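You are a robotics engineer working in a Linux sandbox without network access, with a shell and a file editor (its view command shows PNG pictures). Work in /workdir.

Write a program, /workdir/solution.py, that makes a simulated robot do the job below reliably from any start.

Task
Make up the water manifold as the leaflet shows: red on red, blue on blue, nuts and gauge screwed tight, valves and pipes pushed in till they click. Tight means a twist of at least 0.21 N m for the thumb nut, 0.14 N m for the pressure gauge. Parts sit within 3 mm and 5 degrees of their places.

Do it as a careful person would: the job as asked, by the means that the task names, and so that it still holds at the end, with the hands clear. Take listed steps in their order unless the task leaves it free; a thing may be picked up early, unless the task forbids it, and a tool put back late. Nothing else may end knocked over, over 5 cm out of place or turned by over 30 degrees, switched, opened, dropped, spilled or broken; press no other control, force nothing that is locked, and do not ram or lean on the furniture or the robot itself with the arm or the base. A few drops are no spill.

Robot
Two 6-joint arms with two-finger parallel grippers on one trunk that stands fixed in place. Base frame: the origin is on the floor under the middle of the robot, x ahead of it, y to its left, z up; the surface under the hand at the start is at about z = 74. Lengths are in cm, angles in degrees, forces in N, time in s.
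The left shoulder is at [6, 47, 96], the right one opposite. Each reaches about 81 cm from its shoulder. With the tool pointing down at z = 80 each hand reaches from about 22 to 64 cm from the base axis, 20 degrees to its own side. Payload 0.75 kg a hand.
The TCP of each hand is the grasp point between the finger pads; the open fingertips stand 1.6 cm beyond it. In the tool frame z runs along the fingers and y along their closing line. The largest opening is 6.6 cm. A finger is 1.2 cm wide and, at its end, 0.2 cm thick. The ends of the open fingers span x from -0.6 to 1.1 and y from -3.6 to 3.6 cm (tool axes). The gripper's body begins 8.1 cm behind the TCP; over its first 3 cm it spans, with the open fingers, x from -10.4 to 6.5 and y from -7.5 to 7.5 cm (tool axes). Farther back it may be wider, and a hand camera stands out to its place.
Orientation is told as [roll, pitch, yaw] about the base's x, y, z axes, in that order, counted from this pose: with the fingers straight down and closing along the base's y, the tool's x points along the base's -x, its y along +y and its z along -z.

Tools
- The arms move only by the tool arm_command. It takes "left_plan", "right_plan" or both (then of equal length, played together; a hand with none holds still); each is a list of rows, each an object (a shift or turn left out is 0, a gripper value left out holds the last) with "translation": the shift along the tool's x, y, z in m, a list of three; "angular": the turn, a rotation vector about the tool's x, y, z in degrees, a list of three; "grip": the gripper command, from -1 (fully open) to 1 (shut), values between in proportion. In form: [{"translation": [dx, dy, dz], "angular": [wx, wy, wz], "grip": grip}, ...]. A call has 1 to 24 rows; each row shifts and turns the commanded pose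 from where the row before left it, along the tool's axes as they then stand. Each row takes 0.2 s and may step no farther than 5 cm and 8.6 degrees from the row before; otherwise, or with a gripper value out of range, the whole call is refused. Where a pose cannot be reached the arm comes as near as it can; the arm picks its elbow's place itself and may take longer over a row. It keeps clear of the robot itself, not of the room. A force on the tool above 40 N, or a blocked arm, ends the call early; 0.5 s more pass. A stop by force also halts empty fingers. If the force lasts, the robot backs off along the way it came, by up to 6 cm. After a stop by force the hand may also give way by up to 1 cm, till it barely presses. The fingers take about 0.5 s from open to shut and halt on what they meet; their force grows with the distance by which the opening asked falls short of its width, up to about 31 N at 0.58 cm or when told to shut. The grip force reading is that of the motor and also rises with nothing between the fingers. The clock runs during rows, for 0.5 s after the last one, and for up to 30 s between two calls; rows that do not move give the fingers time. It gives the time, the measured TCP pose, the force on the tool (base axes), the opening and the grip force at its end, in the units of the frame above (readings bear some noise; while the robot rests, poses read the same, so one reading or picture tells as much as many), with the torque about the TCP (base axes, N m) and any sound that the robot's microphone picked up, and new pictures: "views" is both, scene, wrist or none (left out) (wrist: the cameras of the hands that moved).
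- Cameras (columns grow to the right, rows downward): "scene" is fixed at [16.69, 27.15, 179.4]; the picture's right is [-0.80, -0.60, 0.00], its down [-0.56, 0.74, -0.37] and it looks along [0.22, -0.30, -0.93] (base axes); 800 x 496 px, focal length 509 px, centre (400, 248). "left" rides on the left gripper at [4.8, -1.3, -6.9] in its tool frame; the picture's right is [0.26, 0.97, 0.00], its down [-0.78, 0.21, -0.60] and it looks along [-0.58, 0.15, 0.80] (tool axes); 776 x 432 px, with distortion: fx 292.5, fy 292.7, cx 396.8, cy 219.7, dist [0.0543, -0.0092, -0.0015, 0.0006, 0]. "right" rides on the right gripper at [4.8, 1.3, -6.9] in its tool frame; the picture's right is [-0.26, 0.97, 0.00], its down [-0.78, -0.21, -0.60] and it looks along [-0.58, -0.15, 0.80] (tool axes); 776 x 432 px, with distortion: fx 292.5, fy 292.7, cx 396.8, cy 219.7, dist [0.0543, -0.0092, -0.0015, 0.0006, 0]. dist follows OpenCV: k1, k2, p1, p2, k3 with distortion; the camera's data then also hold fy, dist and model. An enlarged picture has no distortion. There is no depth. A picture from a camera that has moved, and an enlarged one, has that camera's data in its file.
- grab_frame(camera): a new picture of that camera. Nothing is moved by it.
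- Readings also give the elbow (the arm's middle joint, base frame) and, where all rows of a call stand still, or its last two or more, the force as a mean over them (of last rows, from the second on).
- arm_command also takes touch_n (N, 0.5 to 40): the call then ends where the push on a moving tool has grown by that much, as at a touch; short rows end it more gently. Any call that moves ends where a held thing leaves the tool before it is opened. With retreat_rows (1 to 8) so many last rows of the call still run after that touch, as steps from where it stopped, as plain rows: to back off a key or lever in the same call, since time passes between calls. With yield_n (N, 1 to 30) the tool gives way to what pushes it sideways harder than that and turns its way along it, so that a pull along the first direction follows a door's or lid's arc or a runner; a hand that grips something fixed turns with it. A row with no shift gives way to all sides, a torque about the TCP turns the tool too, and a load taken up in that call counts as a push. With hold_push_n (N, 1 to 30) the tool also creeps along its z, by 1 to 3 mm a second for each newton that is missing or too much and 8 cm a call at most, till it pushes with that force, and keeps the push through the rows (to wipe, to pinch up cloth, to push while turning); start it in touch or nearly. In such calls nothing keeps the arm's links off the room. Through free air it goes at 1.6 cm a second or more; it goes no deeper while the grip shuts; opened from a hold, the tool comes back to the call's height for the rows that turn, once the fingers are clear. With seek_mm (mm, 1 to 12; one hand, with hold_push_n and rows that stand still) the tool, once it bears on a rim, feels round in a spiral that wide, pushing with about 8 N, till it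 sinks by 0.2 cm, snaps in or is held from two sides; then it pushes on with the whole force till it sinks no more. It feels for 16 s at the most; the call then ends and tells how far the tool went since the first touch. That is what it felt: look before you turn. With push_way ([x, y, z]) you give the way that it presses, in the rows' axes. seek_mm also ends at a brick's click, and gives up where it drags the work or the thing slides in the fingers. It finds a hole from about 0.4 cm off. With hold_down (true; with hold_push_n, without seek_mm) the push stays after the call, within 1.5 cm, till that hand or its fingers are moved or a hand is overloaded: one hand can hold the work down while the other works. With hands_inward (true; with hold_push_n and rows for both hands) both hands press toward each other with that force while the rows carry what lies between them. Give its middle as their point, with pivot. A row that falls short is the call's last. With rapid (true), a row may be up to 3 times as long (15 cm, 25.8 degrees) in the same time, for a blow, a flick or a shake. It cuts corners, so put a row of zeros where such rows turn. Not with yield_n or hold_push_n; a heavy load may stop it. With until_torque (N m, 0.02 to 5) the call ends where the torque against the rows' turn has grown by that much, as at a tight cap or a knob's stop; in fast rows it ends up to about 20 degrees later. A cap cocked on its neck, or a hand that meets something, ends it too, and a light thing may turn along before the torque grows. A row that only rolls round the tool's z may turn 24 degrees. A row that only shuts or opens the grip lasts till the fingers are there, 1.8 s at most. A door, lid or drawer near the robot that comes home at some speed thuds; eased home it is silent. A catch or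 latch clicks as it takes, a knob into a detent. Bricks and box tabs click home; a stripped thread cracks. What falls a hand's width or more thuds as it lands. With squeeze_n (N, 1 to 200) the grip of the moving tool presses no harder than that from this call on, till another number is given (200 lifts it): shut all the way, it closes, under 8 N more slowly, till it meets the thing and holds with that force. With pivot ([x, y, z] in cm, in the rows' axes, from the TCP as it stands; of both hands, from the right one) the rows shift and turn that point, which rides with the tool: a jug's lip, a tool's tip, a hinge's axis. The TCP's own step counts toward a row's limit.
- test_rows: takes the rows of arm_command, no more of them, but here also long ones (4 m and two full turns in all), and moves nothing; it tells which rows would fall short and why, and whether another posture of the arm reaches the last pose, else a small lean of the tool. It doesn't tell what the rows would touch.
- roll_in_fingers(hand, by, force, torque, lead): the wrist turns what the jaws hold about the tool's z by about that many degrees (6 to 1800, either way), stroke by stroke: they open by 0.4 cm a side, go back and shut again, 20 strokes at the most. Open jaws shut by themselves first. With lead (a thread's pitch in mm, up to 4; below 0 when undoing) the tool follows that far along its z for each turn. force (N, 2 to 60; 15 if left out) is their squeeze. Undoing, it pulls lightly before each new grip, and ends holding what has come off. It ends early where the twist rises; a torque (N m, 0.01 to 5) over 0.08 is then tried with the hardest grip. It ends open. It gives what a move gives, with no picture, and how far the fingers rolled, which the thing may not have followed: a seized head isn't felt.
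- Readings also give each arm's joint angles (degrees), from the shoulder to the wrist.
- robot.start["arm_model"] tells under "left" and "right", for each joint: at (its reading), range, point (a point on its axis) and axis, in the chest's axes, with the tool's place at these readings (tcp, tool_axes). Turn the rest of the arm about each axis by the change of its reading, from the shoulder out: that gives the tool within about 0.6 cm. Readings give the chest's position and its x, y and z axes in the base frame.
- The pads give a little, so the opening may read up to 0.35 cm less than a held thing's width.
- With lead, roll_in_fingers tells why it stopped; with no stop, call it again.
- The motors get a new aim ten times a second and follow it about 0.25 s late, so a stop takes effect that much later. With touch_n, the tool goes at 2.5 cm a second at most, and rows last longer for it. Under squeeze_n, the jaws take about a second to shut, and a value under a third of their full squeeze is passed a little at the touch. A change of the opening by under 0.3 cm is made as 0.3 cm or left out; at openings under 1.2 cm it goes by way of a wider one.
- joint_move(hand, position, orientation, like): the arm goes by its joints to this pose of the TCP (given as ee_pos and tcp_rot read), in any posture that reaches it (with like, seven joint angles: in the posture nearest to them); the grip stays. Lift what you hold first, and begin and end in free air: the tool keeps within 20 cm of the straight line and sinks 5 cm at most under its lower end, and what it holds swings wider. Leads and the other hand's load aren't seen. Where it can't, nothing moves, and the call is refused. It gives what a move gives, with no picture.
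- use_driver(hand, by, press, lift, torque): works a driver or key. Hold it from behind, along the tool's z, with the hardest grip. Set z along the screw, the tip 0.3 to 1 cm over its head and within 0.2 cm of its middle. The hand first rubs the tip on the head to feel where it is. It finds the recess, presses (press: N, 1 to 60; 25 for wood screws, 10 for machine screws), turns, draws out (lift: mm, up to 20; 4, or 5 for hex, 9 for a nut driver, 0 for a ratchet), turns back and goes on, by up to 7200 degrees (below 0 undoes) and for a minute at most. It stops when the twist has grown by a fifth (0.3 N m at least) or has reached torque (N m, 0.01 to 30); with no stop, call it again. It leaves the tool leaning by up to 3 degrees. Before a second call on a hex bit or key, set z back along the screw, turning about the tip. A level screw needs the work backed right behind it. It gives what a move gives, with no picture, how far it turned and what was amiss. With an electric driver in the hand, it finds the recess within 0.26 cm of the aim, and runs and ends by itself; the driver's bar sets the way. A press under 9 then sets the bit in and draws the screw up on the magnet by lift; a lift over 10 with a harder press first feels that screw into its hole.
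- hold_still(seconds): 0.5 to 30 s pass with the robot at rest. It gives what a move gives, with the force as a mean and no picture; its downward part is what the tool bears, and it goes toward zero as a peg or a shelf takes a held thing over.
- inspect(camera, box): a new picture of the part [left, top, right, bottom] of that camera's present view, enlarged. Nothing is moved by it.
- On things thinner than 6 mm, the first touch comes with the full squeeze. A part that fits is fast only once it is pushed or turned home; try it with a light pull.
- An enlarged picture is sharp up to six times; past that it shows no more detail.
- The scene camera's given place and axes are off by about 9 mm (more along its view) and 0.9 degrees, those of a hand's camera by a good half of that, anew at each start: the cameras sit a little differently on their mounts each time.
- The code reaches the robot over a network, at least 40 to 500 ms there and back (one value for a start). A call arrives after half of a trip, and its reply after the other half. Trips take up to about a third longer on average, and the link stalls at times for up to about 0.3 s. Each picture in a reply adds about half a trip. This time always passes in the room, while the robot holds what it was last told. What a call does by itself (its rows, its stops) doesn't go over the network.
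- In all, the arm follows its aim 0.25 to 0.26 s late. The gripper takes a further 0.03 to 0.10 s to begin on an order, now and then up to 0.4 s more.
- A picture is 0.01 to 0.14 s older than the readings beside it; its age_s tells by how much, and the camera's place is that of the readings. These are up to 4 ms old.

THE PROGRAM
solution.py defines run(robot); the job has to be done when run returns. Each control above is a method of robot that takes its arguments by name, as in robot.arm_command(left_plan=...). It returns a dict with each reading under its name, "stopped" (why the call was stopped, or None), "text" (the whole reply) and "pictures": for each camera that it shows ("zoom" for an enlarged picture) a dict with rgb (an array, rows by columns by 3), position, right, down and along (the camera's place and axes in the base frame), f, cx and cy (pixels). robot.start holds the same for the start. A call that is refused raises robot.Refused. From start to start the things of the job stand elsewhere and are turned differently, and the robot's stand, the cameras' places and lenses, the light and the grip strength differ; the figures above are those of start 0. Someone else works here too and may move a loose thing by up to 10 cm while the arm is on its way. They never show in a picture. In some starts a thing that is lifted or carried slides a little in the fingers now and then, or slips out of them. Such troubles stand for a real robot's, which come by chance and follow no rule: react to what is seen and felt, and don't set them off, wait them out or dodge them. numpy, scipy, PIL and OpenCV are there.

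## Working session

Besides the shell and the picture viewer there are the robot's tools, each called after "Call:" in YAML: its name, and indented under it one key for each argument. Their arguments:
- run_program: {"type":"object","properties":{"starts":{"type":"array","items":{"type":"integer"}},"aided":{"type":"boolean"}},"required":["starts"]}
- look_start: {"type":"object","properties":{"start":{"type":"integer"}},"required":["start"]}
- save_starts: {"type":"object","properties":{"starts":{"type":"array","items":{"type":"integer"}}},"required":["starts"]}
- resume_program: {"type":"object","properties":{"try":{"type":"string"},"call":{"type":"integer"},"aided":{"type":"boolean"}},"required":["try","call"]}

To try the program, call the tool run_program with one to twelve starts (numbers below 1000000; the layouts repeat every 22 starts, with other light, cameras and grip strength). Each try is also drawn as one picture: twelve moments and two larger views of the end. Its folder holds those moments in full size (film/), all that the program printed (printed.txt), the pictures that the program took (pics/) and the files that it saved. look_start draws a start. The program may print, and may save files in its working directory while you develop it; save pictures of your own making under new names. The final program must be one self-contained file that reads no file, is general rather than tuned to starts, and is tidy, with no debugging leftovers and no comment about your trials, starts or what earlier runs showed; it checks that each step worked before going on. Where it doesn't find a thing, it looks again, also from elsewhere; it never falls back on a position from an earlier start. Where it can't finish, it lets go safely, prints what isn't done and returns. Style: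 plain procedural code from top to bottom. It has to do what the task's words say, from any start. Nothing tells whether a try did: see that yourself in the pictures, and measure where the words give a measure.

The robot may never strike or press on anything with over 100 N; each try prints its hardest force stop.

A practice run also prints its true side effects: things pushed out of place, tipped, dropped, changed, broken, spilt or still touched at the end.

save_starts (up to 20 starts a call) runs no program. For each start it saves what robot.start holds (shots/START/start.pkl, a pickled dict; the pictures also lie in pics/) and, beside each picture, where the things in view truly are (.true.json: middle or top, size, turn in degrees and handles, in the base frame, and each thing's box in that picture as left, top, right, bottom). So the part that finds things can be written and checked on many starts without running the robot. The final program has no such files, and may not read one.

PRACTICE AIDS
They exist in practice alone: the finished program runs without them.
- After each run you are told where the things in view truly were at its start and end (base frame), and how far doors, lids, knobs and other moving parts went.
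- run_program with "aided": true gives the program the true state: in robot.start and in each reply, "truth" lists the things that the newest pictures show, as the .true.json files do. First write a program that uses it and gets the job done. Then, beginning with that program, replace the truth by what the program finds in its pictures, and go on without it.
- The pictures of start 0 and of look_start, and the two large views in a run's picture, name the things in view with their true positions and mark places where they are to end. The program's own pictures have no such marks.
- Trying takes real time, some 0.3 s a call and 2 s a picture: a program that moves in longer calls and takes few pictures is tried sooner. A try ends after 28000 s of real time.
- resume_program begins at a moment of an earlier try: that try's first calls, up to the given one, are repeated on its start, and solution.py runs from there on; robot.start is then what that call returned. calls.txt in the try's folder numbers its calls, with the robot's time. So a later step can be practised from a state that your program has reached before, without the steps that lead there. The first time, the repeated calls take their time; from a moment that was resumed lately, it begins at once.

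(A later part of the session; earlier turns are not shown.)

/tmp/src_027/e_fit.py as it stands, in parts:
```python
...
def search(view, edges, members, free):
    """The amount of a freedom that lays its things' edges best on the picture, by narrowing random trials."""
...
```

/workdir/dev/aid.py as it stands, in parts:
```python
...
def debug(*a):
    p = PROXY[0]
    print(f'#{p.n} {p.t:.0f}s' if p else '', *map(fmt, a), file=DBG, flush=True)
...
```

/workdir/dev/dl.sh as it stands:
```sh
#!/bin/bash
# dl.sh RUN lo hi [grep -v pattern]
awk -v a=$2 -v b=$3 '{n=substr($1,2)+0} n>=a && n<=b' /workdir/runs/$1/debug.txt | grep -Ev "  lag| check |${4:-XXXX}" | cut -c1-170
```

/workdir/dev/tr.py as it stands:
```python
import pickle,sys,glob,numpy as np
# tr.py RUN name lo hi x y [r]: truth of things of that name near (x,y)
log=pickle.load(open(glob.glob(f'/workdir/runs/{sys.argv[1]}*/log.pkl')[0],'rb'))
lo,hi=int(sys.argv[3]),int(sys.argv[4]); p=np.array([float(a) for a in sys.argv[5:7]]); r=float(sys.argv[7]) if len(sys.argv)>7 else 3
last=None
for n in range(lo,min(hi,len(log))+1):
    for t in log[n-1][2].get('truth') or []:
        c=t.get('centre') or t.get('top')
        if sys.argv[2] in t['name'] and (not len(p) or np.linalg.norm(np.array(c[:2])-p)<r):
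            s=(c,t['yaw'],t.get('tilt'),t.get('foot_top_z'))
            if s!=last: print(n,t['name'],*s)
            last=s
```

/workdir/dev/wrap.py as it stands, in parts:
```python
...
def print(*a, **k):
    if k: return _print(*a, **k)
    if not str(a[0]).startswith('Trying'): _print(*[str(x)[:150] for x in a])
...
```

View /workdir/view/a.png

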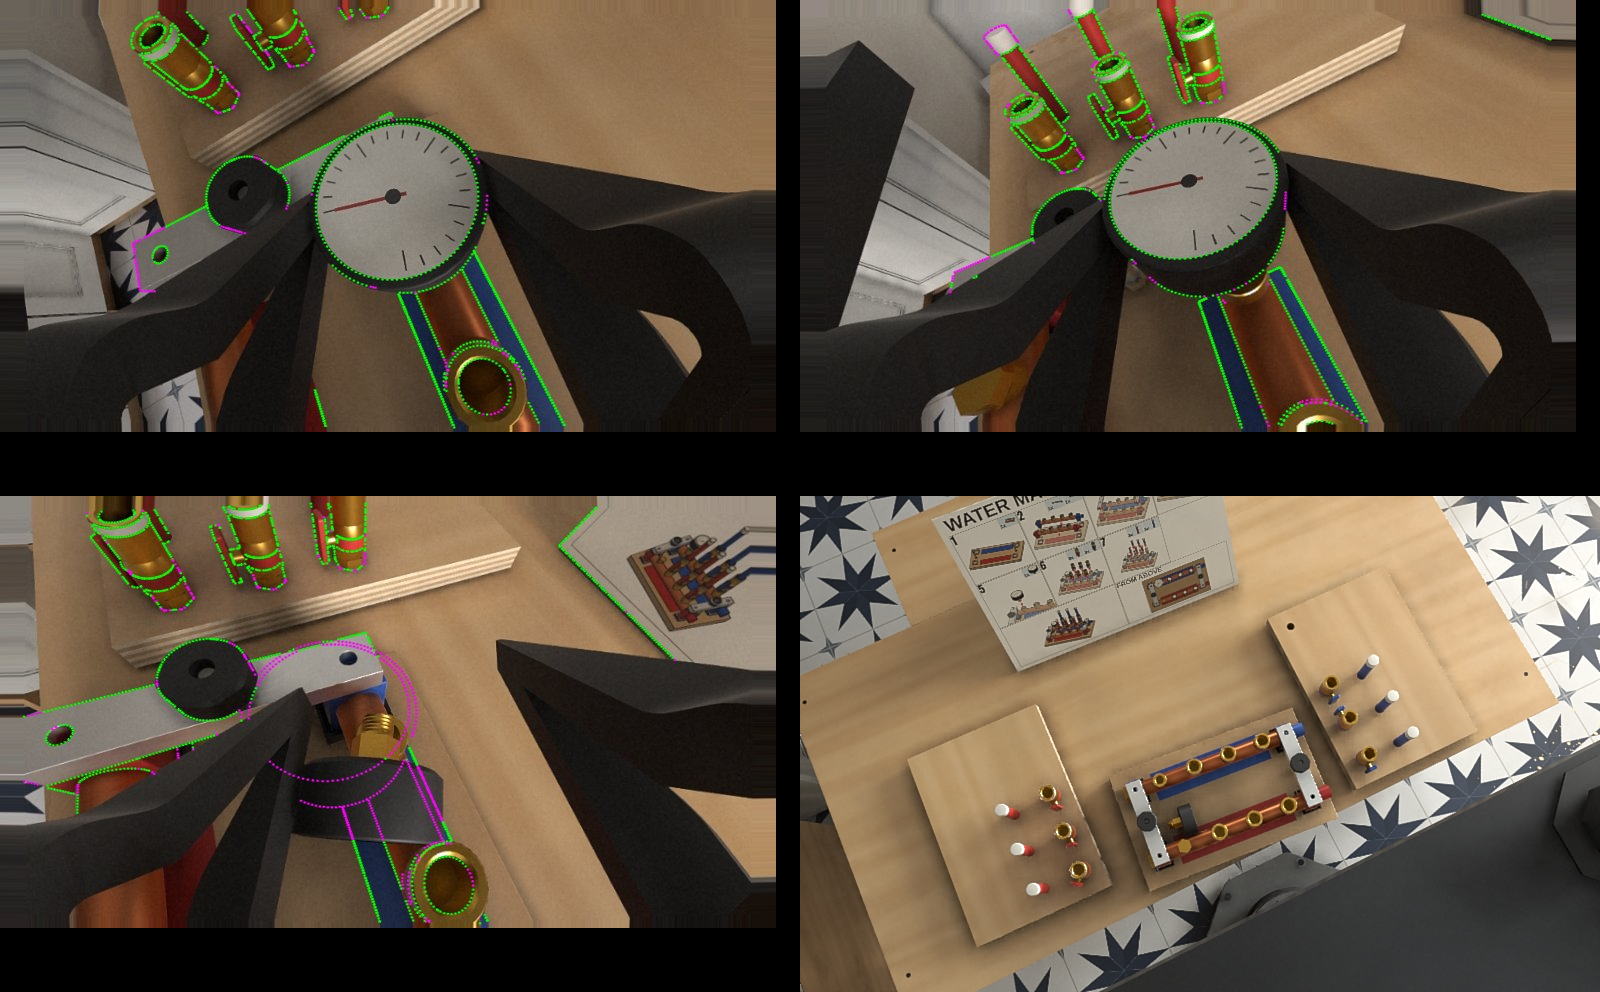

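```bash
cd /workdir; grep -E "==" runs/027_start50/debug.txt | awk '{n=substr($1,2)+0} n>=100' | cut -c1-150 | head -60
```

```text
#111 232s == rested red valve [ 0.15 -0.24  0.07 -0.48 -0.67  0.31]
#111 232s == route red valve left 7.23 [52.42 15.39 77.34] lean 40.84
#135 272s == rested red valve [ 0.09  0.06  0.14  0.05 -0.2   0.69]
#135 272s == slide? [47.43  9.04] -162.45 here 746.73 ('left', 2, 147, array([36.76,  9.34]), -100)
#151 296s == slide? [47.83  7.92] -157.73 here 747.12 ('left', 0, 144, array([36.76,  9.34]), -100)
#175 329s == slide? [36.89  9.49] -99.14 here 122.39 None
#190 341s == survey; lost []
#190 341s == route blue header right 7.01 [ 47.96 -30.12  76.4 ] lean 35.53
#221 390s == put blue header False [-0.13  0.01  0.05 -0.09  0.56 -0.  ]
#221 390s == route red header left 0.29 [48.81 53.79 76.4 ] lean 0.00
#227 409s == route red header left 0.32 [50.68 52.41 76.4 ] lean 0.00
#260 455s == put red header False [ 0.05  0.2  -0.08 -0.65 -0.41 -0.53]
#260 455s == route bar right 9.86 [ 55.79 -18.69  76.4 ] lean 30.73
#288 511s == put bar False [-0.02 -0.07 -0.21 -2.02  0.03  0.44]
#288 511s == route bar left 3.14 [56.61 42.4  76.4 ] lean 0.00
#321 567s == put bar False [ 0.06  0.06  0.26 -0.65  0.29 -0.04]
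#321 567s == route nut right 16.16 [ 61.99 -21.25  76.4 ] lean 30.00
#353 621s == rested nut [ 0.05  0.07  0.97 -0.    0.    0.  ]
#353 621s == route nut right 0.67 [34.89 -3.41 82.27] lean 0.00
#417 775s == arm_command stopped: stopped in row 12 (right hand): the torque grew by the amount asked; the commanded pose is now the measured one hear
#429 786s == arm_command stopped: stopped in row 3 (right hand): the torque grew by the amount asked; the commanded pose is now the measured one heard
#434 791s == put nut True [-0.11  0.05  0.11  0.01 -0.04 -0.  ]
#434 791s == route nut left 15.30 [62.85 44.97 76.4 ] lean 20.00
#470 853s == rested nut [-0.05  0.05  0.85 -0.   -0.   -0.  ]
#470 853s == route nut left 0.57 [38.84 21.67 82.15] lean 0.00
#520 970s == arm_command stopped: stopped in row 10 (left hand): the torque grew by the amount asked; the commanded pose is now the measured one heard
#534 986s == arm_command stopped: stopped in row 3 (left hand): the torque grew by the amount asked; the commanded pose is now the measured one heard:
#544 996s == put nut True [0.09 0.02 0.39 0.08 0.05 0.  ]
#544 996s == route gauge right 62.30 [ 69.38 -20.22  74.  ] lean 40.09
#582 1064s == rested gauge [-0.08  0.05  0.14 -0.17  0.12  0.  ]
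#582 1064s == route gauge right 37.74 [ 62.32 -13.18  75.54] lean 60.12
#625 1131s == rested gauge [0.16 0.22 0.56 0.05 0.82 0.  ]
#625 1131s == route gauge left 0.29 [44.19 16.8  81.05] lean 0.55
#678 1269s == arm_command stopped: stopped in row 10 (left hand): the torque grew by the amount asked; the commanded pose is now the measured one hear
#694 1296s == arm_command stopped: stopped in row 17 (left hand): the torque grew by the amount asked; the commanded pose is now the measured one hear
#702 1303s == put gauge True [ 0.11  0.    0.09  0.74  0.36 -0.15]
#702 1303s == route blue valve right 2.13 [ 49.12 -13.16  74.4 ] lean 19.62
#758 1399s == arm_command stopped: None heard: snap
#763 1405s == put blue valve True [ 0.14 -0.16  0.17 -0.84 -0.52 -0.33]
#763 1405s == route blue valve right 10.91 [ 42.69 -12.88  74.4 ] lean 39.62
#793 1456s == arm_command stopped: None heard: snap
#798 1463s == put blue valve True [-0.08  0.07  0.13 -0.78 -0.35  1.23]
#798 1463s == route blue valve left 10.05 [ 36.12 -12.83  74.4 ] lean 39.24
#842 1541s == arm_command stopped: None heard: snap
#847 1548s == put blue valve True [-0.07  0.09  0.05 -0.12 -0.32  1.52]
#847 1548s == route red valve left 0.87 [37.09 36.48 74.46] lean 9.76
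#879 1596s == arm_command stopped: stopped in row 2 (left hand): the force on the tool passed its limit at 40 N (the readings are from after the stop)
#883 1603s == arm_command stopped: None heard: thud
#886 1606s == SETBACK the red valve is not where it was
#901 1619s == survey; lost ['red valve']
#930 1798s == route red valve left 0.99 [43.33 36.21 74.54] lean 9.87
#966 1851s == arm_command stopped: stopped in row 3 (left hand): the force on the tool passed its limit at 40 N (the readings are from after the stop)
#979 1869s == arm_command stopped: None heard: thud
#982 1872s == SETBACK the red valve is not where it was
#997 1886s == survey; lost ['red valve', 'red valve']
#1024 2079s == route red valve left 1.81 [49.81 36.36 74.4 ] lean 8.95
#1059 2133s == arm_command stopped: stopped in row 4 (left hand): the force on the tool passed its limit at 40 N (the readings are from after the stop
#1062 2137s == arm_command stopped: None heard: thud
#1063 2139s == arm_command stopped: None heard: thud
#1068 2144s == SETBACK the red valve is not where it was
```

```bash
cd /workdir; bash dev/dl.sh 027_start50 862 886 "settle|focus|look " | cut -c1-170 | head -40; python3 dev/tr.py 027_start50 "hot" 255 900 | head -20; python3 dev/tr.py 027_start50 "board" 255 900 | head -20;  ls runs/027_start50/v08[6-8]*
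```

```text
#864 1578s held 296 0.75 [-0.   -0.   -0.    0.01  0.03 -0.01]
#864 1578s aim 0.13
#865 1579s held 293 0.77 [-0.    0.    0.01 -0.02  0.09 -0.18]
#865 1579s aim 0.43
#870 1584s held 292 0.75 [ 0.   -0.   -0.01  0.19 -0.03  0.31]
#870 1584s aim 0.20
#873 1589s lower to 1.20 at 1.41 [ 0.09 -0.07  0.21 -0.17 -0.08 -0.01] [-0.08  1.19  0.89  0.03 -0.41 -0.31]
#874 1590s press 3 [ 0.02  0.02  0.16  0.32 -0.08 -0.26] [-0.03  1.82  1.1  -0.16 -0.76 -0.46] [5.6, -11.2, 17.9] 2.32
#875 1591s press 9 [ 0.04  0.01  0.17  0.22 -0.09 -0.18] [ 0.12  3.21  1.1  -0.51 -0.29 -0.13] [-1.1, 0.2, 19.5] 2.32
#876 1593s press 15 [-0.   -0.01  0.11  0.09  0.08 -0.1 ] [ 0.05  4.56  1.82 -0.39 -0.45 -0.4 ] [3.3, -9.3, 30.9] 2.32
#877 1594s press 21 [-0.13  0.15 -0.26  0.35  0.24  0.04] [ 0.02  5.85  1.28 -0.55  0.25  0.11] [-7.9, 14.8, 29.8] 2.35
#878 1596s press 27 [-0.22  0.2  -0.72  0.89  0.56 -0.07] [ 0.13  6.65  2.14 -0.62  0.19  0.07] [-4.9, 8.5, 34.8] 2.32
#879 1596s == arm_command stopped: stopped in row 2 (left hand): the force on the tool passed its limit at 40 N (the readings are from after the stop); the commanded pose
#879 1596s press 32 [-0.23  0.18 -0.75  0.68  0.61 -0.11] [0. 0. 0. 0. 0. 0.] [-2.3, 2.8, 1.0] 2.32
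#881 1599s held 243 0.86 [-0.18  0.02 -0.87  1.01 -1.61  0.46]
#881 1599s swivel -0.59 0.14 0
#883 1603s == arm_command stopped: None heard: thud
#886 1606s == SETBACK the red valve is not where it was
255 hot header [34.9, 14.7, 80.2] -99.0 1 [77.0, 83.4]
256 hot header [34.9, 14.7, 79.2] -99.0 1 [76.0, 82.4]
257 hot header [35.1, 14.6, 78.8] -100.0 1 [75.6, 82.0]
258 hot header [35.2, 14.6, 78.8] -100.0 1 [75.5, 82.1]
318 hot header [35.3, 14.6, 78.8] -100.0 2 [75.5, 82.1]
319 hot header [35.2, 14.6, 78.8] -100.0 1 [75.5, 82.1]
368 hot header [35.2, 14.6, 78.8] -101.0 1 [75.5, 82.1]
370 hot header [35.2, 14.6, 78.8] -100.0 1 [75.5, 82.1]
375 hot header [35.1, 14.6, 78.8] -101.0 1 [75.5, 82.1]
376 hot header [35.2, 14.6, 78.8] -101.0 1 [75.5, 82.1]
380 hot header [35.1, 14.6, 78.8] -101.0 1 [75.5, 82.1]
398 hot header [35.1, 14.5, 78.8] -101.0 1 [75.5, 82.1]
403 hot header [35.0, 14.5, 78.8] -101.0 1 [75.5, 82.1]
404 hot header [35.0, 14.5, 78.8] -102.0 1 [75.5, 82.1]
409 hot header [35.0, 14.4, 78.8] -101.0 1 [75.5, 82.1]
410 hot header [35.0, 14.4, 78.8] -102.0 1 [75.6, 82.1]
411 hot header [35.0, 14.4, 78.8] -102.0 1 [75.5, 82.1]
417 hot header [34.9, 14.4, 78.8] -102.0 1 [75.5, 82.1]
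420 hot header [34.9, 14.4, 78.8] -102.0 1 [75.6, 82.1]
421 hot header [34.9, 14.4, 78.8] -102.0 1 [75.6, 82.0]
255 manifold backboard [39.4, 8.7, 78.3] -100.0 0 [74.0, 82.7]
257 manifold backboard [39.4, 8.6, 78.4] -100.0 1 [73.8, 83.0]
258 manifold backboard [39.4, 8.7, 78.3] -100.0 0 [74.0, 82.7]
350 manifold backboard [39.4, 8.7, 78.4] -100.0 0 [74.0, 82.7]
351 manifold backboard [39.4, 8.7, 78.3] -100.0 0 [74.0, 82.7]
368 manifold backboard [39.4, 8.6, 78.3] -100.0 0 [74.0, 82.7]
375 manifold backboard [39.3, 8.6, 78.3] -100.0 0 [74.0, 82.7]
376 manifold backboard [39.4, 8.6, 78.3] -100.0 0 [74.0, 82.7]
380 manifold backboard [39.3, 8.6, 78.3] -100.0 0 [74.0, 82.7]
387 manifold backboard [39.3, 8.6, 78.4] -100.0 0 [74.0, 82.7]
388 manifold backboard [39.2, 8.6, 78.3] -101.0 0 [74.0, 82.7]
390 manifold backboard [39.3, 8.6, 78.3] -100.0 0 [74.0, 82.7]
397 manifold backboard [39.2, 8.5, 78.3] -101.0 0 [74.0, 82.7]
398 manifold backboard [39.2, 8.5, 78.4] -101.0 0 [74.0, 82.7]
399 manifold backboard [39.2, 8.5, 78.3] -101.0 0 [74.0, 82.7]
402 manifold backboard [39.2, 8.5, 78.3] -100.0 0 [74.0, 82.7]
403 manifold backboard [39.1, 8.5, 78.3] -101.0 0 [74.0, 82.7]
409 manifold backboard [39.1, 8.4, 78.3] -101.0 0 [74.0, 82.7]
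410 manifold backboard [39.1, 8.3, 78.4] -101.0 0 [74.0, 82.7]
411 manifold backboard [39.1, 8.3, 78.3] -101.0 0 [74.0, 82.7]
runs/027_start50/v0861.jpg
runs/027_start50/v0864.jpg
runs/027_start50/v0865.jpg
runs/027_start50/v0870.jpg
runs/027_start50/v0881.jpg
runs/027_start50/v0885.jpg
runs/027_start50/v0886.jpg
```

```bash
cd /workdir; cat src/e_fit.py; bash dev/dl.sh 027_start50 222 240 "settle" | cut -c1-130 | head -30; python3 dev/tr.py 027_start50 "hot head" 1 240 | head -5
```

```text
# ---------------------------------------------------------------- fitting models to pictures

# For each material: its usual colour, and how much its lightness and its two hues vary (on a log scale).
LOOKS = {WOOD: ((186, 157, 121), (0.28, 0.04, 0.05)), RED: ((190, 60, 58), (0.3, 0.2, 0.1)),
         BLUE: ((60, 98, 180), (0.3, 0.13, 0.13)), BRASS: ((160, 120, 45), (0.45, 0.11, 0.2)),
         COPPER: ((172, 95, 55), (0.4, 0.16, 0.13)), WHITE: ((235, 235, 232), (0.22, 0.04, 0.04)),
         BLACK: ((50, 49, 48), (0.3, 0.05, 0.05)), STEEL: ((175, 173, 170), (0.4, 0.05, 0.05)),
         HOLE: ((50, 38, 27), (0.33, 0.1, 0.1)), BORE: ((72, 42, 8), (0.3, 0.13, 0.2)),
         HAND: ((50, 50, 50), (0.3, 0.05, 0.05)), SILVER: ((200, 190, 175), (0.35, 0.06, 0.08)),
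         PAPER: ((188, 182, 172), (0.3, 0.04, 0.05)), ANY: ((186, 157, 121), (0.5, 0.2, 0.2))}
MODEL_FLAW = 0.025


def colour_features(rgb):
    """Lightness and two hues on a log scale, so that an edge looks alike in any light."""
    mix = np.array([[1 / 3, 1 / 3, 1 / 3], [1, -1, 0], [0, 1, -1]], np.float32)
    return np.log(np.asarray(rgb, np.float32) + 25) @ mix.T


COLOUR = colour_features([LOOKS[m][0] for m in sorted(LOOKS)])
SPREAD = np.array([LOOKS[m][1] for m in sorted(LOOKS)])


def make_view(picture):
    """A pinhole view of a picture that the robot sent."""
    rgb, f, cx, cy = picture['rgb'], picture['f'], picture['cx'], picture['cy']
    valid = np.ones(rgb.shape[:2], np.uint8)
    if picture.get('dist') is not None:
        real = np.array([[f, 0, cx - 0.5], [0, picture.get('fy', f), cy - 0.5], [0, 0, 1]])
        ideal = np.array([[f, 0, cx - 0.5], [0, f, cy - 0.5], [0, 0, 1]])
        maps = cv2.initUndistortRectifyMap(real, np.array(picture['dist']), None, ideal, rgb.shape[1::-1], cv2.CV_32FC1)
        rgb = cv2.remap(rgb, *maps, cv2.INTER_LINEAR, borderMode=cv2.BORDER_REPLICATE)
        valid = cv2.remap(valid, *maps, cv2.INTER_NEAREST)
    axes = Rotation.from_matrix(np.c_[picture['right'], picture['down'], picture['along']]).as_matrix()
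    return Record(rgb=rgb, features=colour_features(rgb), f=f, centre=np.array([cx - 0.5, cy - 0.5]),
                  pose=pose(picture['position'], axes), valid=valid)


def project(view, points):
    local = apply(inverse(view.pose), points)
    return view.centre + view.f * local[..., :2] / np.maximum(local[..., 2:], 1e-3)


def pixel_rays(view, pixels):
    return unit(np.c_[(pixels - view.centre) / view.f, np.ones(len(pixels))]) @ view.pose[:3, :3].T


def in_view(view, pixels, margin=3):
    size = np.array(view.valid.shape[::-1])
    inside = ((pixels >= margin) & (pixels < size - margin)).all(-1)
    cell = np.clip(pixels, 0, size - 1).astype(int)
    return inside & (view.valid[cell[..., 1], cell[..., 0]] > 0)


def look_up(image, pixels):
    grid = np.ascontiguousarray(pixels, np.float32)
    return cv2.remap(image, grid, None, cv2.INTER_LINEAR, borderMode=cv2.BORDER_REPLICATE)


def visible_edges(view, group, others, most=1500, spacing=2.5):
    """Where the group's models say that one material meets another in the view, and how that edge should look."""
    eye, things = view.pose[:3, 3], list(group) + list(others)
    outlines = [outline_points(thing, eye) for thing in group]
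    points, tangents = (np.concatenate(rows) for rows in zip(*outlines))
    owner = np.repeat(np.arange(len(group)), [len(rows[0]) for rows in outlines])
    pixels = project(view, points)
    along = project(view, points + 0.12 * tangents) - pixels
    length = norm(along, axis=1) + 1e-9
    normals = np.c_[along[:, 1], -along[:, 0]] / length[:, None]
    share = np.minimum(length / spacing, 1) * in_view(view, pixels) * ((points - eye) @ view.pose[:3, 2] > 2)
    weight = np.bincount(owner, share, len(group))[owner] + 100
    share *= np.minimum(4 * most / weight ** 0.6 / max((share / weight ** 0.6).sum(), 1e-3), 1)
    keep = np.flatnonzero(np.diff(np.floor(np.cumsum(share)), prepend=0) > 0)

    def beside(offset):
        both = np.r_[pixels[keep] + offset * normals[keep], pixels[keep] - offset * normals[keep]]
        return [values.reshape(2, -1) for values in cast(things, eye, pixel_rays(view, both))]

    distance, sides, hit = beside(0.25)
    away = norm(points[keep] - eye, axis=1)
    good = (sides[0] != sides[1]) & (sides != HAND).all(0) & (hit == owner[keep]).any(0)
    good &= np.abs(distance.min(0) - away) < 0.15 + np.sqrt(away / view.f)
    keep, sides = keep[good], sides[:, good]
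    good = (beside(1.8)[1] == sides).all(0)
    keep, sides = keep[good], sides[:, good]
    step = COLOUR[sides[0]] - COLOUR[sides[1]]
    weights = step / (SPREAD[sides[0]] ** 2 + SPREAD[sides[1]] ** 2 + np.array([0.1, 0.05, 0.05]) ** 2)
    contrast = (weights * step).sum(1)
    good = contrast > 1.5
    keep, weights = keep[good], weights[good] / contrast[good, None]
    return Record(points=points[keep], pixels=pixels[keep], normals=normals[keep], weights=weights.astype(np.float32),
                  owner=owner[keep], index=keep, sides=sides[:, good])


def pixel_motion(view, points, frame):
    """How far each point moves in the picture for a unit of each shift and turn about the frame."""
    local = apply(inverse(view.pose), points)
    by_point = np.zeros((len(points), 2, 3))
    by_point[:, 0, 0] = by_point[:, 1, 1] = 1
    by_point[:, :, 2] = -local[:, :2] / local[:, 2:]
    by_point = by_point * (view.f / local[:, 2, None, None]) @ view.pose[:3, :3].T
    turns = [np.radians(np.cross(axis, points - frame[:3, 3])) for axis in frame[:3, :3].T]
    return np.concatenate([by_point @ frame[:3, :3], by_point @ np.stack(turns, 2)], 2)


def gradient_images(view, pixels, margin, blur):
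    """The smoothed colour gradients around the pixels, scaled so that a full step reads 1, and their corner."""
    low = np.maximum(pixels.min(0) - margin, 0).astype(int)
    high = (pixels.max(0) + margin + 2).astype(int)
    smooth = cv2.GaussianBlur(view.features[low[1]:high[1], low[0]:high[0]], (0, 0), blur)
    scale = 2.5 * np.hypot(blur, 0.9) / 2
    return [cv2.Sobel(smooth, cv2.CV_32F, *order, ksize=1, scale=scale) for order in ((1, 0), (0, 1))], low


def edge_strength(gradients, corner, pixels, normals, weights):
    """How much the picture looks like the expected edge at pixels (edges by trials by 2)."""
    across = sum(look_up(image, pixels - corner) * normals[:, axis, None, None].astype(np.float32)
                 for axis, image in enumerate(gradients))
    return np.einsum('ntc,nc->nt', across, weights)


def search(view, edges, members, free):
    """The amount of a freedom that lays its things' edges best on the picture, by narrowing random trials."""
    chosen = np.flatnonzero(members[edges.owner])
    size = free.spread.shape[1]
    if len(chosen) < 12:
        return np.zeros(size)
    chosen = chosen[np.linspace(0, len(chosen) - 1, min(260, len(chosen))).astype(int)]
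    pixels, normals, weights = edges.pixels[chosen], edges.normals[chosen], edges.weights[chosen]
    motion = pixel_motion(view, edges.points[chosen], free.frame) @ free.spread
    random = np.random.default_rng(0)
    reach = np.sqrt(np.median((motion ** 2).sum((1, 2))))
    trials, blur = random.normal(size=(400 * size, size)), reach / 3.5
    trials[0] = 0
    while True:
        blur = max(blur, 1.0)
        gradients, corner = gradient_images(view, pixels, 3 * reach + 8, blur)
        moved = pixels[:, None] + np.einsum('nij,tj->nti', motion, trials, optimize=True)
        strength = edge_strength(gradients, corner, moved, normals, weights)
        score = np.clip(strength, -0.15, 0.6).mean(0) - 0.004 * (trials ** 2).sum(1)
        best = trials[np.argsort(-score)[:25]]
        if blur <= 1.0:
            return best[0]
        blur /= 1.45
        sharpness = np.einsum('nij,nik->jk', motion, motion) / len(motion) / (0.7 * blur) ** 2 + 5 * np.eye(size)
        trials = np.r_[best, np.repeat(best, 24, 0) + random.multivariate_normal(np.zeros(size), inverse(sharpness), 600)]


def edge_offsets(view, edges, reach):
    """For each edge point, the offsets along its normal at which the picture has such an edge, and their strengths."""
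    offsets = np.arange(-reach - 0.5, reach + 0.6, 0.5)
    gradients, corner = gradient_images(view, edges.pixels, reach + 6, 0.8)
    line = edges.pixels[:, None] + offsets[None, :, None] * edges.normals[:, None]
    strength = edge_strength(gradients, corner, line, edges.normals, edges.weights)
    before, middle, after = strength[:, :-2], strength[:, 1:-1], strength[:, 2:]
    peak = (middle >= before) & (middle > after) & (middle > 0.2)
    fine = 0.25 * (before - after) / np.minimum(before - 2 * middle + after, -1e-6)
    return offsets[1:-1] + np.where(peak, fine, 0), np.where(peak, np.minimum(middle, 0.8), 0)


def freedom(things, frame, spread):
    """Things that may move as one body; spread holds the likely shifts and turns about the frame."""
    spread = np.diag(spread) if np.ndim(spread) == 1 else spread
    return Record(things=things, frame=frame, spread=spread[:, spread.any(0)])


def fit(view, things, freedoms, others=(), wide=(), most=1500):
    """Moves the things within their freedoms, the first outermost, till their edges fit the view.

    The freedoms listed in wide are searched first. The result tells each freedom's move and what stays uncertain
    of the first, and for each thing its pose, the number of its edge points in view and the share that was found.
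    """
    members = np.array([[any(thing is member for member in free.things) for thing in things] for free in freedoms])
    ends = np.cumsum([free.spread.shape[1] for free in freedoms])
    parts = [slice(end - free.spread.shape[1], end) for end, free in zip(ends, freedoms)]
    amount, normal = np.zeros(ends[-1]), np.eye(ends[-1])
    counts, found = np.zeros(len(things)), np.zeros(len(things))

    def placed():
        moves = [about(free.frame, free.spread @ amount[part]) for free, part in zip(freedoms, parts)]
        poses = np.array([thing.pose for thing in things])
        for move, inside in zip(moves[::-1], members[::-1]):
            poses[inside] = move @ poses[inside]
        return moves, poses

    def edges_now():
        return visible_edges(view, [Record(shape=thing.shape, pose=at) for thing, at in zip(things, placed()[1])], others, most)

    for index in wide:
        amount[parts[index]] = search(view, edges_now(), members[index], freedoms[index])
    for widths in ((3.0, 2.0, 1.5, 1.0), (1.5, 1.0, 0.8, 0.8)):
        edges = edges_now()
        if len(edges.points) < 12:
            break
        offsets, strengths = edge_offsets(view, edges, 2.5 * widths[0])
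        slope = np.zeros((len(offsets), len(amount)))
        for free, part, inside, move in zip(freedoms, parts, members[:, edges.owner], placed()[0]):
            frame = pose(apply(move, free.frame[:3, 3]), free.frame[:3, :3])
            motion = pixel_motion(view, edges.points[inside], frame) @ free.spread
            slope[inside, part] = np.einsum('ni,nij->nj', edges.normals[inside], motion)
        change = np.zeros(len(amount))
        flaw = MODEL_FLAW * view.f / norm(edges.points - view.pose[:3, 3], axis=1, keepdims=True)
        for width in np.hypot(np.repeat(widths, 2)[:, None, None], flaw):
            match = strengths * np.exp(-0.5 * ((offsets - (slope @ change)[:, None]) / width) ** 2)
            match /= (match.sum(1, keepdims=True) + 0.08) * (2 * width) ** 2
            normal = slope.T @ (slope * match.sum(1)[:, None]) + np.eye(len(amount))
            change = np.linalg.solve(normal, slope.T @ (match * offsets).sum(1) - amount)
        amount += change
        hit = ((np.abs(offsets - (slope @ change)[:, None]) < 1.2 + flaw) & (strengths > 0)).any(1)
        counts, found = np.bincount(edges.owner, minlength=len(things)), np.bincount(edges.owner, hit, len(things))
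    moves, poses = placed()
    spread = freedoms[0].spread
    return Record(moves=moves, poses=poses, counts=counts, shares=found / np.maximum(counts, 1), count=counts.sum(),
                  share=found.sum() / max(counts.sum(), 1), strain=norm(amount[parts[0]]),
                  covariance=spread @ inverse(normal)[parts[0], parts[0]] @ spread.T)


#226 408s look 598 0.40 [0. 0. 0. 0. 0. 0.]
#226 408s   focus header 398 0.00 [-0.1  -1.03 -0.    0.    0.    0.54]
#227 409s look 609 0.70 [ 0.1  -0.12  0.02  0.03 -0.16 -0.02]
#227 409s   focus header 411 0.63 [ 1.87 -1.38  0.   -0.   -0.    0.42]
#227 409s == route red header left 0.32 [50.68 52.41 76.4 ] lean 0.00
#230 413s look 701 0.56 [ 0.03 -0.04  0.05 -0.15  0.02 -0.03]
#230 413s   focus header 434 0.53 [ 0.04 -0.01  0.   -0.    0.   -0.09]
#231 414s look 699 0.54 [ 0.02 -0.01  0.01 -0.04  0.03 -0.01]
#231 414s   focus header 429 0.51 [ 0.02 -0.02  0.   -0.    0.   -0.06]
#234 419s look 548 0.64 [ 0.01 -0.02  0.01 -0.   -0.11  0.07]
#234 419s   focus header 453 0.60 [-0.01  0.02  0.    0.   -0.    0.14]
#235 420s look 544 0.62 [-0.   -0.01 -0.    0.   -0.06  0.05]
#235 420s   focus header 450 0.59 [-0.   -0.01  0.   -0.    0.    0.03]
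#237 422s gripped 2.44 [-0.03  0.06  0.03  0.23  0.01  0.  ]
#240 425s look 51 0.94 [0. 0. 0. 0. 0. 0.]
#240 425s held 371 0.63 [ 0.04 -0.01  0.01  0.47 -4.82 -0.19]
1 hot header [52.3, 52.9, 79.4] 0.0 0 [76.4, 82.4]
224 hot header [48.5, 51.4, 79.4] 1.0 0 [76.4, 82.4]
237 hot header [48.5, 51.5, 79.4] 1.0 0 [76.4, 82.4]
238 hot header [48.1, 51.5, 79.6] 1.0 1 [76.3, 82.9]
239 hot header [48.4, 51.5, 80.5] 1.0 5 [76.2, 84.9]
```

```bash
cd /workdir; grep -E "==" runs/027_start51/debug.txt | awk '{n=substr($1,2)+0} n>=560' | grep -v "stopped in row" | cut -c1-150 | head -40
```

```text
#560 1224s == put gauge True [ 0.03 -0.01  0.07 -0.33 -0.07  0.08]
#560 1224s == route blue valve right 2.11 [ 44.92 -23.85  74.47] lean 19.91
#591 1287s == SETBACK the blue valve slipped out of the fingers
#606 1302s == survey; lost []
#606 1302s == route blue valve left 2.47 [41.37  1.7  80.07] lean 19.92
#654 1386s == put blue valve False [ 0.03 -0.18 -0.08  0.55 -1.04  1.34]
#654 1386s == SETBACK the blue valve is not home
#669 1399s == survey; lost []
#669 1399s == route blue valve left 2.93 [41.19  1.45 79.93] lean 10.95
#712 1473s == put blue valve False [ 0.08  0.04  0.03 -0.1  -0.67  1.28]
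#712 1473s == SETBACK the blue valve is not home
#727 1486s == survey; lost []
#727 1486s == route blue valve right 1.09 [ 38.38 -23.87  74.4 ] lean 9.60
#753 1533s == arm_command stopped: None heard: snap
#758 1540s == put blue valve True [ 0.06 -0.11  0.17 -1.13 -0.69  0.2 ]
#758 1540s == route blue valve left 1.94 [40.95  1.66 80.04] lean 20.56
#782 1587s == SETBACK the blue valve is not seen in the hand
#797 1601s == survey; lost []
#797 1601s == route blue valve left 2.94 [41.15  1.63 80.07] lean 19.89
#835 1671s == put blue valve False [ 0.01 -0.08 -0.08  0.88 -0.94 -0.76]
#835 1671s == SETBACK the blue valve is not home
#850 1684s == survey; lost []
#850 1684s == route blue valve left 3.91 [40.95  1.65 79.93] lean 10.87
#874 1730s == SETBACK the blue valve slipped out of the fingers
#889 1746s == survey; lost []
#889 1746s == route red valve left 1.46 [42.06 26.14 74.39] lean 8.97
#923 1816s == arm_command stopped: None heard: snap
#928 1823s == put red valve True [-0.12  0.04  0.19 -0.32  0.18 -0.44]
#928 1823s == route blue valve left 2.49 [41.04  1.72 80.17] lean 20.00
#962 1875s == put blue valve False [ 0.01 -0.06 -0.05  0.43 -0.5  -0.48]
#962 1875s == SETBACK the blue valve is not home
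#977 1888s == survey; lost []
#977 1888s == route blue valve left 3.57 [40.91  1.8  79.95] lean 10.50
#1013 1952s == put blue valve False [ 0.02  0.05 -0.06  0.6  -0.11  0.07]
#1013 1952s == SETBACK the blue valve is not home
#1028 1967s == survey; lost []
#1028 1967s == route blue valve left 5.31 [40.9   1.92 79.95] lean 20.20
#1048 2008s == SETBACK the blue valve is not seen in the hand
#1063 2022s == survey; lost []
#1063 2022s == route blue valve right 0.71 [ 31.59 -23.85  74.39] lean 1.36
```

```bash
cd /workdir; bash dev/dl.sh 027_start51 568 654 "settle|focus|look |trial" | cut -c1-150 | head -60; python3 dev/tr.py 027_start51 "valve" 575 660 41 1 3 | head -20; python3 - <<'E'
import pickle
log=pickle.load(open('/workdir/runs/027_start51/log.pkl','rb'))
for n in range(574,596): print(n,log[n-1][2].get('heard'),log[n-1][2].get('stopped'),log[n-1][2].get('right_gripper_width'),log[n-1][2].get('right_grasp_force'),end=' | ')
E
```

```text
#574 1257s gripped 3.71 [-0.01 -0.04 -0.04 -0.23 -0.04  0.59]
#576 1260s held 381 0.74 [ 0.01  0.04 -0.02  0.2  -0.93 -2.1 ]
#579 1269s held 344 0.82 [-0.04 -0.01  0.06  0.61  0.72  2.42]
#579 1269s aim 0.66
#581 1272s held 352 0.80 [-0.01 -0.01 -0.    0.35 -0.28  0.21]
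#581 1272s aim 0.13
#582 1273s held 351 0.80 [ 0.    0.   -0.    0.14  0.    0.19]
#582 1273s aim 0.37
#584 1276s held 357 0.80 [-0.   -0.    0.01 -0.09  0.05 -0.14]
#584 1276s aim 0.08
#585 1278s lower to 1.20 at 1.29 [ 0.06 -0.03  0.09  0.2  -0.21  0.13] [ 0.16  1.51  0.   -0.12 -0.04  0.27]
#586 1280s press 3 [ 0.04 -0.    0.53  0.19 -0.22 -0.06] [ 0.09  2.6   0.56  0.14 -0.31 -0.32] [5.0, 4.6, 15.5] 3.71
#587 1281s press 9 [-0.02 -0.12  0.19  0.01 -0.09  0.38] [ 0.1   4.03  0.71 -0.4   1.13  0.5 ] [5.8, 6.3, 18.7] 3.71
#588 1283s press 15 [-0.06 -0.17 -0.   -0.28  0.11 -0.25] [ 0.1   5.44  1.17 -0.29  1.67 -0.16] [3.9, 3.2, 24.2] 3.71
#589 1285s == arm_command stopped: stopped in row 4 (right hand): the held thing left the tool; the commanded pose is now the measured one heard: snap
#589 1285s press 21 [-1.19 -1.93 -5.   -6.05  3.84  1.  ] [0. 0. 0. 0. 0. 0.] [-0.5, -1.5, 0.7] 0.00
#591 1287s == SETBACK the blue valve slipped out of the fingers
#606 1302s == survey; lost []
#606 1302s == route blue valve left 2.47 [41.37  1.7  80.07] lean 19.92
#626 1346s gripped 2.34 [-0.09 -0.08  0.11 -0.08 -0.17 -0.4 ]
#627 1347s press 3 [-0.11  0.16  0.02  0.01  0.5   0.97] [ 0.16 -0.38  0.62 -0.06 -0.31  1.12] [11.1, -15.3, 2.7] 2.30
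#628 1349s press 9 [-0.14  0.18 -0.02  0.18  0.26  0.57] [-0.01  3.65  0.71 -0.11  0.86  0.59] [-4.4, 9.4, 16.1] 2.30
#629 1350s press 15 [-0.14  0.2  -0.05  0.34  0.16  0.33] [ 0.14  5.13  1.23 -0.59  1.5   0.72] [3.5, -3.0, 27.2] 2.30
#630 1352s press 21 [-0.35  0.43 -1.11  1.47  1.19  0.35] [ 0.17  5.56  1.81 -0.2   1.6   0.23] [11.0, -14.0, 33.7] 2.34
#631 1353s == arm_command stopped: stopped in row 3 (left hand): the force on the tool passed its limit at 40 N (the readings are from after the stop)
#631 1353s press 27 [-0.36  0.45 -1.08  1.39  1.24  0.42] [0. 0. 0. 0. 0. 0.] [-0.5, 0.5, 1.6] 2.34
#633 1356s held 251 0.20 [-0.16 -0.05  0.17  0.24 -3.75  0.38]
#633 1356s held 267 0.82 [-0.66  0.02 -0.92  0.33 -1.71 -0.84]
#633 1356s swivel 1.32 0.02 0
#635 1359s held 266 0.82 [ 0.    0.    0.01 -0.18  0.26 -0.2 ]
#635 1359s swivel 0.89 0.01 0
#647 1376s press 3 [ 0.02  0.08  0.1  -0.01 -0.02  0.21] [-0.04 -0.29 -0.31 -0.31  0.39  0.37] [-3.4, 5.7, -5.4] 0.00
#648 1377s press 9 [ 0.    0.07  0.06  0.29 -0.24 -0.27] [-0.03  3.52  1.15 -0.43  0.93 -0.12] [2.4, -3.9, 18.2] 0.00
#649 1379s press 15 [-0.02  0.13  0.03  0.34 -0.03 -0.09] [ 0.11  5.    1.64 -0.55  1.36 -0.28] [2.9, -3.4, 26.3] 0.00
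#650 1380s press 21 [-0.1   0.18 -0.05  0.46  0.12  0.11] [ 0.05  6.48  2.04 -0.41  1.85  0.27] [1.7, -2.8, 34.4] 0.00
#651 1382s == arm_command stopped: stopped in row 3 (left hand): the force on the tool passed its limit at 42 N (the readings are from after the stop)
#651 1382s press 27 [-0.07  0.24  0.05  0.54  0.06  0.15] [0. 0. 0. 0. 0. 0.] [-1.9, 3.1, 1.1] 0.00
#654 1386s == put blue valve False [ 0.03 -0.18 -0.08  0.55 -1.04  1.34]
#654 1386s == SETBACK the blue valve is not home
574 None None 3.71 33.3 | 575 None None 3.71 32.4 | 576 None None 3.71 33.1 | 577 None None 3.71 33.1 | 578 None None 3.71 33.3 | 579 None None 3.71 33.4 | 580 None None 3.71 32.9 | 581 None None 3.71 33.1 | 582 None None 3.71 32.7 | 583 None None 3.71 33.2 | 584 None None 3.71 32.9 | 585 None None 3.71 33.0 | 586 None None 3.71 33.1 | 587 None None 3.71 33.2 | 588 None None 3.71 33.7 | 589 snap stopped in row 4 (right hand): the held thing left the tool; the commanded pose is now the measured one 0.0 24.5 | 590 None None 0.0 24.0 | 591 None None 0.0 24.3 | 592 None None 0.0 25.1 | 593 None None 0.0 24.6 | 594 None None 0.0 24.4 | 595 None None 0.0 24.1 | 
```

```bash
cd /workdir; cat > dev/gs.py <<'E'
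import re,glob,sys
kind=sys.argv[1]
for d in sorted(sum([glob.glob(f'runs/{p}*') for p in sys.argv[2:]],[])):
    out=[];on=False;j=''
    for l in open(d+'/debug.txt'):
        if '== route' in l:
            on=f'route {kind}' in l
            if on:
                m=re.search(r'route .*? (left|right) (\S+) .* lean (\S+)',l); out.append(f'\n   {l.split()[0]} {m[1][0]} c{float(m[2]):.0f} lean{float(m[3]):.0f}')
        if not on: continue
        m=re.search(r'lag . \[(.*?)\]',l)
        if m: j=[int(float(v)) for v in m[1].split()]
        m=re.search(r'(lower|wiggle) to (\S+) at (\S+) \[(.*?)\]',l)
        if m:
            if not any('j[' in o for o in out[max(i for i,o in enumerate(out) if o[0]=='\n'):]): out.append('j'+str(j[2:]))
            out.append(m[1][0])
        m=re.search(r'sunk (\S+)( tilt (\S+))?',l)
        if m: out[-1]+=f'{float(m[1]):.2f}'+(f'/{float(m[3]):.0f}' if m[3] else '')
        m=re.search(r'pull rose (\S+)',l)
        if m: out.append('p'+m[1])
        if 'SETBACK' in l: out.append('!'+l.split('SETBACK')[1].strip()[4:24]); on=False
    print(d[5:],' '.join(o for o in out))
E
python3 dev/gs.py gauge 025 026 027 | grep -vE "^   #[0-9]+ . c[0-9]+ lean[0-9]+ *$"
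```

```text
025_start33 
   #429 r c16 lean30 j[58, -10, 46, -150] l0.21 !gauge is not where i 
   #473 l c32 lean28 !ay to carry the gaug
025_start34 
   #502 r c27 lean50 j[57, 32, 22, -38] l0.42 
025_start35 
025_start36 
   #462 r c17 lean40 j[70, 29, 33, 135] l0.17 
025_start37 
025_start38 
   #441 r c27 lean50 j[59, 6, 18, -9] l0.34 
025_start39 
   #550 r c36 lean60 j[47, 39, 21, -45] l0.52 
025_start40 
   #526 r c26 lean40 j[59, -7, 31, 12] l0.42 
025_start41 
025_start44 
   #384 r c16 lean30 j[66, 18, 44, 140] l0.31 
025_start45 
025_start50 
   #539 r c62 lean40 !blue tray is not whe 
   #595 r c42 lean62 !gauge is not where i 
   #619 r c41 lean60 j[51, -31, 13, 36] l0.05 w0.34 !gauge is not where i 
   #685 l c28 lean25 j[83, -63, 78, -54] l0.16 
026_start35 
027_start33 
   #406 r c16 lean30 j[66, -12, 42, -146] l0.22/0 
027_start35 
   #548 r c19 lean39 j[55, 17, 37, 159] l0.31/1 
027_start37 
   #509 r c20 lean40 j[71, 41, 59, 86] l0.20/0 
027_start41 
   #525 r c23 lean40 j[85, -51, 54, 99] l-0.12/1 w0.18/1 
027_start45 
   #1020 r c23 lean48 j[61, 34, 18, 141] l-0.09/2 w0.22/1 
027_start46 
   #445 r c18 lean40 j[61, -15, 33, -155] l0.20/2 
027_start47 
027_start48 
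027_start49 
027_start50 
   #544 r c62 lean40 j[56, 40, 41, 119] l l 
   #582 r c38 lean60 j[43, -21, 23, 27] l0.04/1 w0.38/1 
027_start51 
   #468 r c17 lean40 j[67, 28, 32, 132] l0.25/1 
027_start53 
   #606 r c26 lean50 j[60, -10, 18, 17] l-0.12/1 w0.13/9 !board is not where i 
   #687 r c24 lean50 j[61, 40, 21, 138] l0.07/3 w0.10/2 p1.57 l-0.15/3 w-0.18/11 l-0.28/2 w-0.16/1 p0.04 !gauge is not where i
```

```bash
cd /workdir; grep -H "pull rose" runs/*/debug.txt | sed 's/runs.//;s/.debug.txt:/ /' | awk '{printf "%s %s %s; ",$1,$2,$6}'; echo; python3 dev/gs.py nut 025 027 | grep -vE "^   #[0-9]+ . c[0-9]+ lean[0-9]+ *$" | grep -v "^02" | awk '{$1="";print}' | sed 's/j\[.*\]//' | tr '\n' ';'; grep -n "gauge" -A12 src/d_parts.py | sed -n 1,60p
```

```text
025_start38 #373 1.08; 025_start40 #427 0.92; 025_start50 #457 0.84; 027_start45 #927 0.74; 027_start47 #339 0.79; 027_start47 #349 0.87; 027_start47 #360 0.93; 027_start51 #297 0.85; 027_start51 #306 0.81; 027_start53 #518 1.10; 027_start53 #533 1.20; 027_start53 #732 1.57; 027_start53 #769 0.04; 
 l c6 lean0  l0.52; r c1 lean0  l0.48; r c15 lean20  l0.58; l c15 lean20  l0.41; l c4 lean0  l0.57; r c5 lean0  l0.60; r c16 lean30  l0.55; l c15 lean10 !nut is not where it; l c20 lean16 !fingers missed the n; r c15 lean20  l0.55; l c3 lean0  l-0.06 w-0.04 p1.08 l0.49; r c15 lean20 !nut is not where it; r c19 lean13  l0.77 !nut is not where it; l c3 lean0  l0.52; r c100 lean5  l; l c21 lean37  l0.44; l c15 lean10 !nut is not where it; l c2 lean0  l0.48; r c15 lean20  l0.02 w0.01 p0.92 l0.57; l c4 lean0  l0.50; r c1 lean0  l0.57; r c16 lean30  l-0.07 w0.48; l c15 lean20  l0.01 w0.00 p0.84 l0.02 w0.58; l c9 lean0  l0.51/1; r c1 lean0  l0.46/1; l c15 lean20  l0.41/0; r c16 lean30  l0.48/1; r c16 lean30  l0.47/0; l c15 lean10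  l0.54/1; r c18 lean40  l0.50/1; l c16 lean30  l0.45/0; r c15 lean20 !nut is not where it; r c60 lean25 !nut is not where it; l c17 lean40 !nut is not where it; l c9 lean0  l0.46/2; r c65 lean15 !fingers did not get; r c18 lean21  l0.04/1 w0.04/1 p0.74 l0.59/1; r c4 lean0 !nut is not where it; r c2 lean0  l0.50/0; l c1 lean0  l0.55/0; r c15 lean20  l-0.09/3 w-0.06/3 p0.79 l-0.06/1 w-0.01/2 p0.87 l-0.05/0 w-0.02/1 p0.93 l0.53/2; l c1 lean0  l0.53/1 !ay to carry the gaug; r c16 lean30  l0.47/1; l c15 lean20  l0.64/0; l c3 lean0  l-0.08/1 w-0.07/1 p0.85 l-0.07/1 w-0.07/1 p0.81 l0.47/1; r c1 lean0  l0.41/1; r c3 lean0  l0.52/2; l c3 lean0  l-0.02/1 w0.21/1 p1.10 l-0.08/1 w-0.09/1 p1.20 l0.52/1;8:SUNK = {'valve': 2.0, 'pipe': 2.1, 'gauge': 1.0}
9-BASES = ('board', 'tray', 'leaflet')
10:TIGHT = {'nut': 0.21, 'gauge': 0.14}
11-NAMES = {RED: 'red ', BLUE: 'blue ', None: ''}
12-
13-
14-def socket(bottom, top, at=(0, 0, 0)):
15-    return lathe([(1.2, bottom, BRASS), (1.2, top - 0.55, SILVER), (1.27, top - 0.55, SILVER), (1.27, top - 0.12, SILVER),
16-                  (1.2, top - 0.12, BRASS), (1.2, top, BRASS), (0.95, top, BRASS), (0.8, top - 0.15, BORE),
17-                  (0.8, top - SOCKET_DEPTH, BORE), (0, top - SOCKET_DEPTH, BORE)], at)
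18-
19-
20-def dark_hole(radius, x, y, top):
21-    return lathe([(radius, top + 0.01, HOLE), (0, top + 0.01, HOLE)], (x, y, 0))
22-
--
76:def gauge_solids(_):
77-    return [lathe([(0, 0, BRASS), (0.58, 0, BRASS), (0.58, 1.0, BRASS), (0.8, 1.0, BRASS), (0.8, 2.2, BLACK),
78-                   (2.4, 2.2, BLACK), (2.4, 4.15, BLACK), (2.18, 4.25, WHITE), (0, 4.25, WHITE)])]
79-
80-
81-def tray_slots(colour):
82-    """Where a tray holds its parts, seen from its header's place: kind, pose, and whether it is a hole."""
83-    side, top = SIDE[colour], TRAY_HEIGHT
84-    slots = [('header', flat_pose(0, 0, top), False), ('bar', flat_pose(7.7, side * 11.5, top), False),
85-             ('nut', flat_pose(14, side * 9, top), False)]
86-    for x in (-12, -5.5, 1):
87-        slots += [('valve', flat_pose(x, side * 17, 0.4, -90), True), ('pipe', flat_pose(x, side * 10, 0.3), True)]
88:    return slots + [('gauge', flat_pose(14, side * 17, top - 1.0), True)] * (colour == BLUE)
89-
90-
91-def tray_solids(colour):
92:    holes = [dark_hole(0.65 if kind == 'gauge' else 0.85, *slot[:2, 3], TRAY_HEIGHT)
93-             for kind, slot, hole in tray_slots(colour) if hole]
94-    return [box((-16.2, 16.8), (SIDE[colour] * -2.7, SIDE[colour] * 20.2), (0, TRAY_HEIGHT), WOOD)] + holes
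95-
96-
97-def leaflet_solids(_):
98-    return [prism(rectangle((0, 19), (-21, 21)), 0, 26, PAPER, top_outline=rectangle((15.3, 15.6), (-21, 21)))]
99-
100-
101-def table_solids(_):
102-    return [box((20, 110), (-85, 85), (-3, 0), WOOD)]
103-
104-
--
118:          'bar': bar_solids, 'gauge': gauge_solids, 'tray': tray_solids, 'leaflet': leaflet_solids, 'table': table_solids,
119-          'finger': finger_solids, 'fingertip': lambda side: finger_solids(side, BLACK)}
120-
121-
122-@cache
123-def shape_of(kind, colour):
124-    return make_shape(SOLIDS[kind](colour))
125-
126-
127-def make_thing(kind, colour=None, at=np.eye(4)):
128-    """A thing in the room. It rests on its base, if it has one, and moves with that."""
129-    return Record(kind=kind, colour=colour, shape=shape_of(kind, colour), pose=at, attitude=np.eye(3), base=None,
130-                  depth=0.0, seat=None, lost=False)
```

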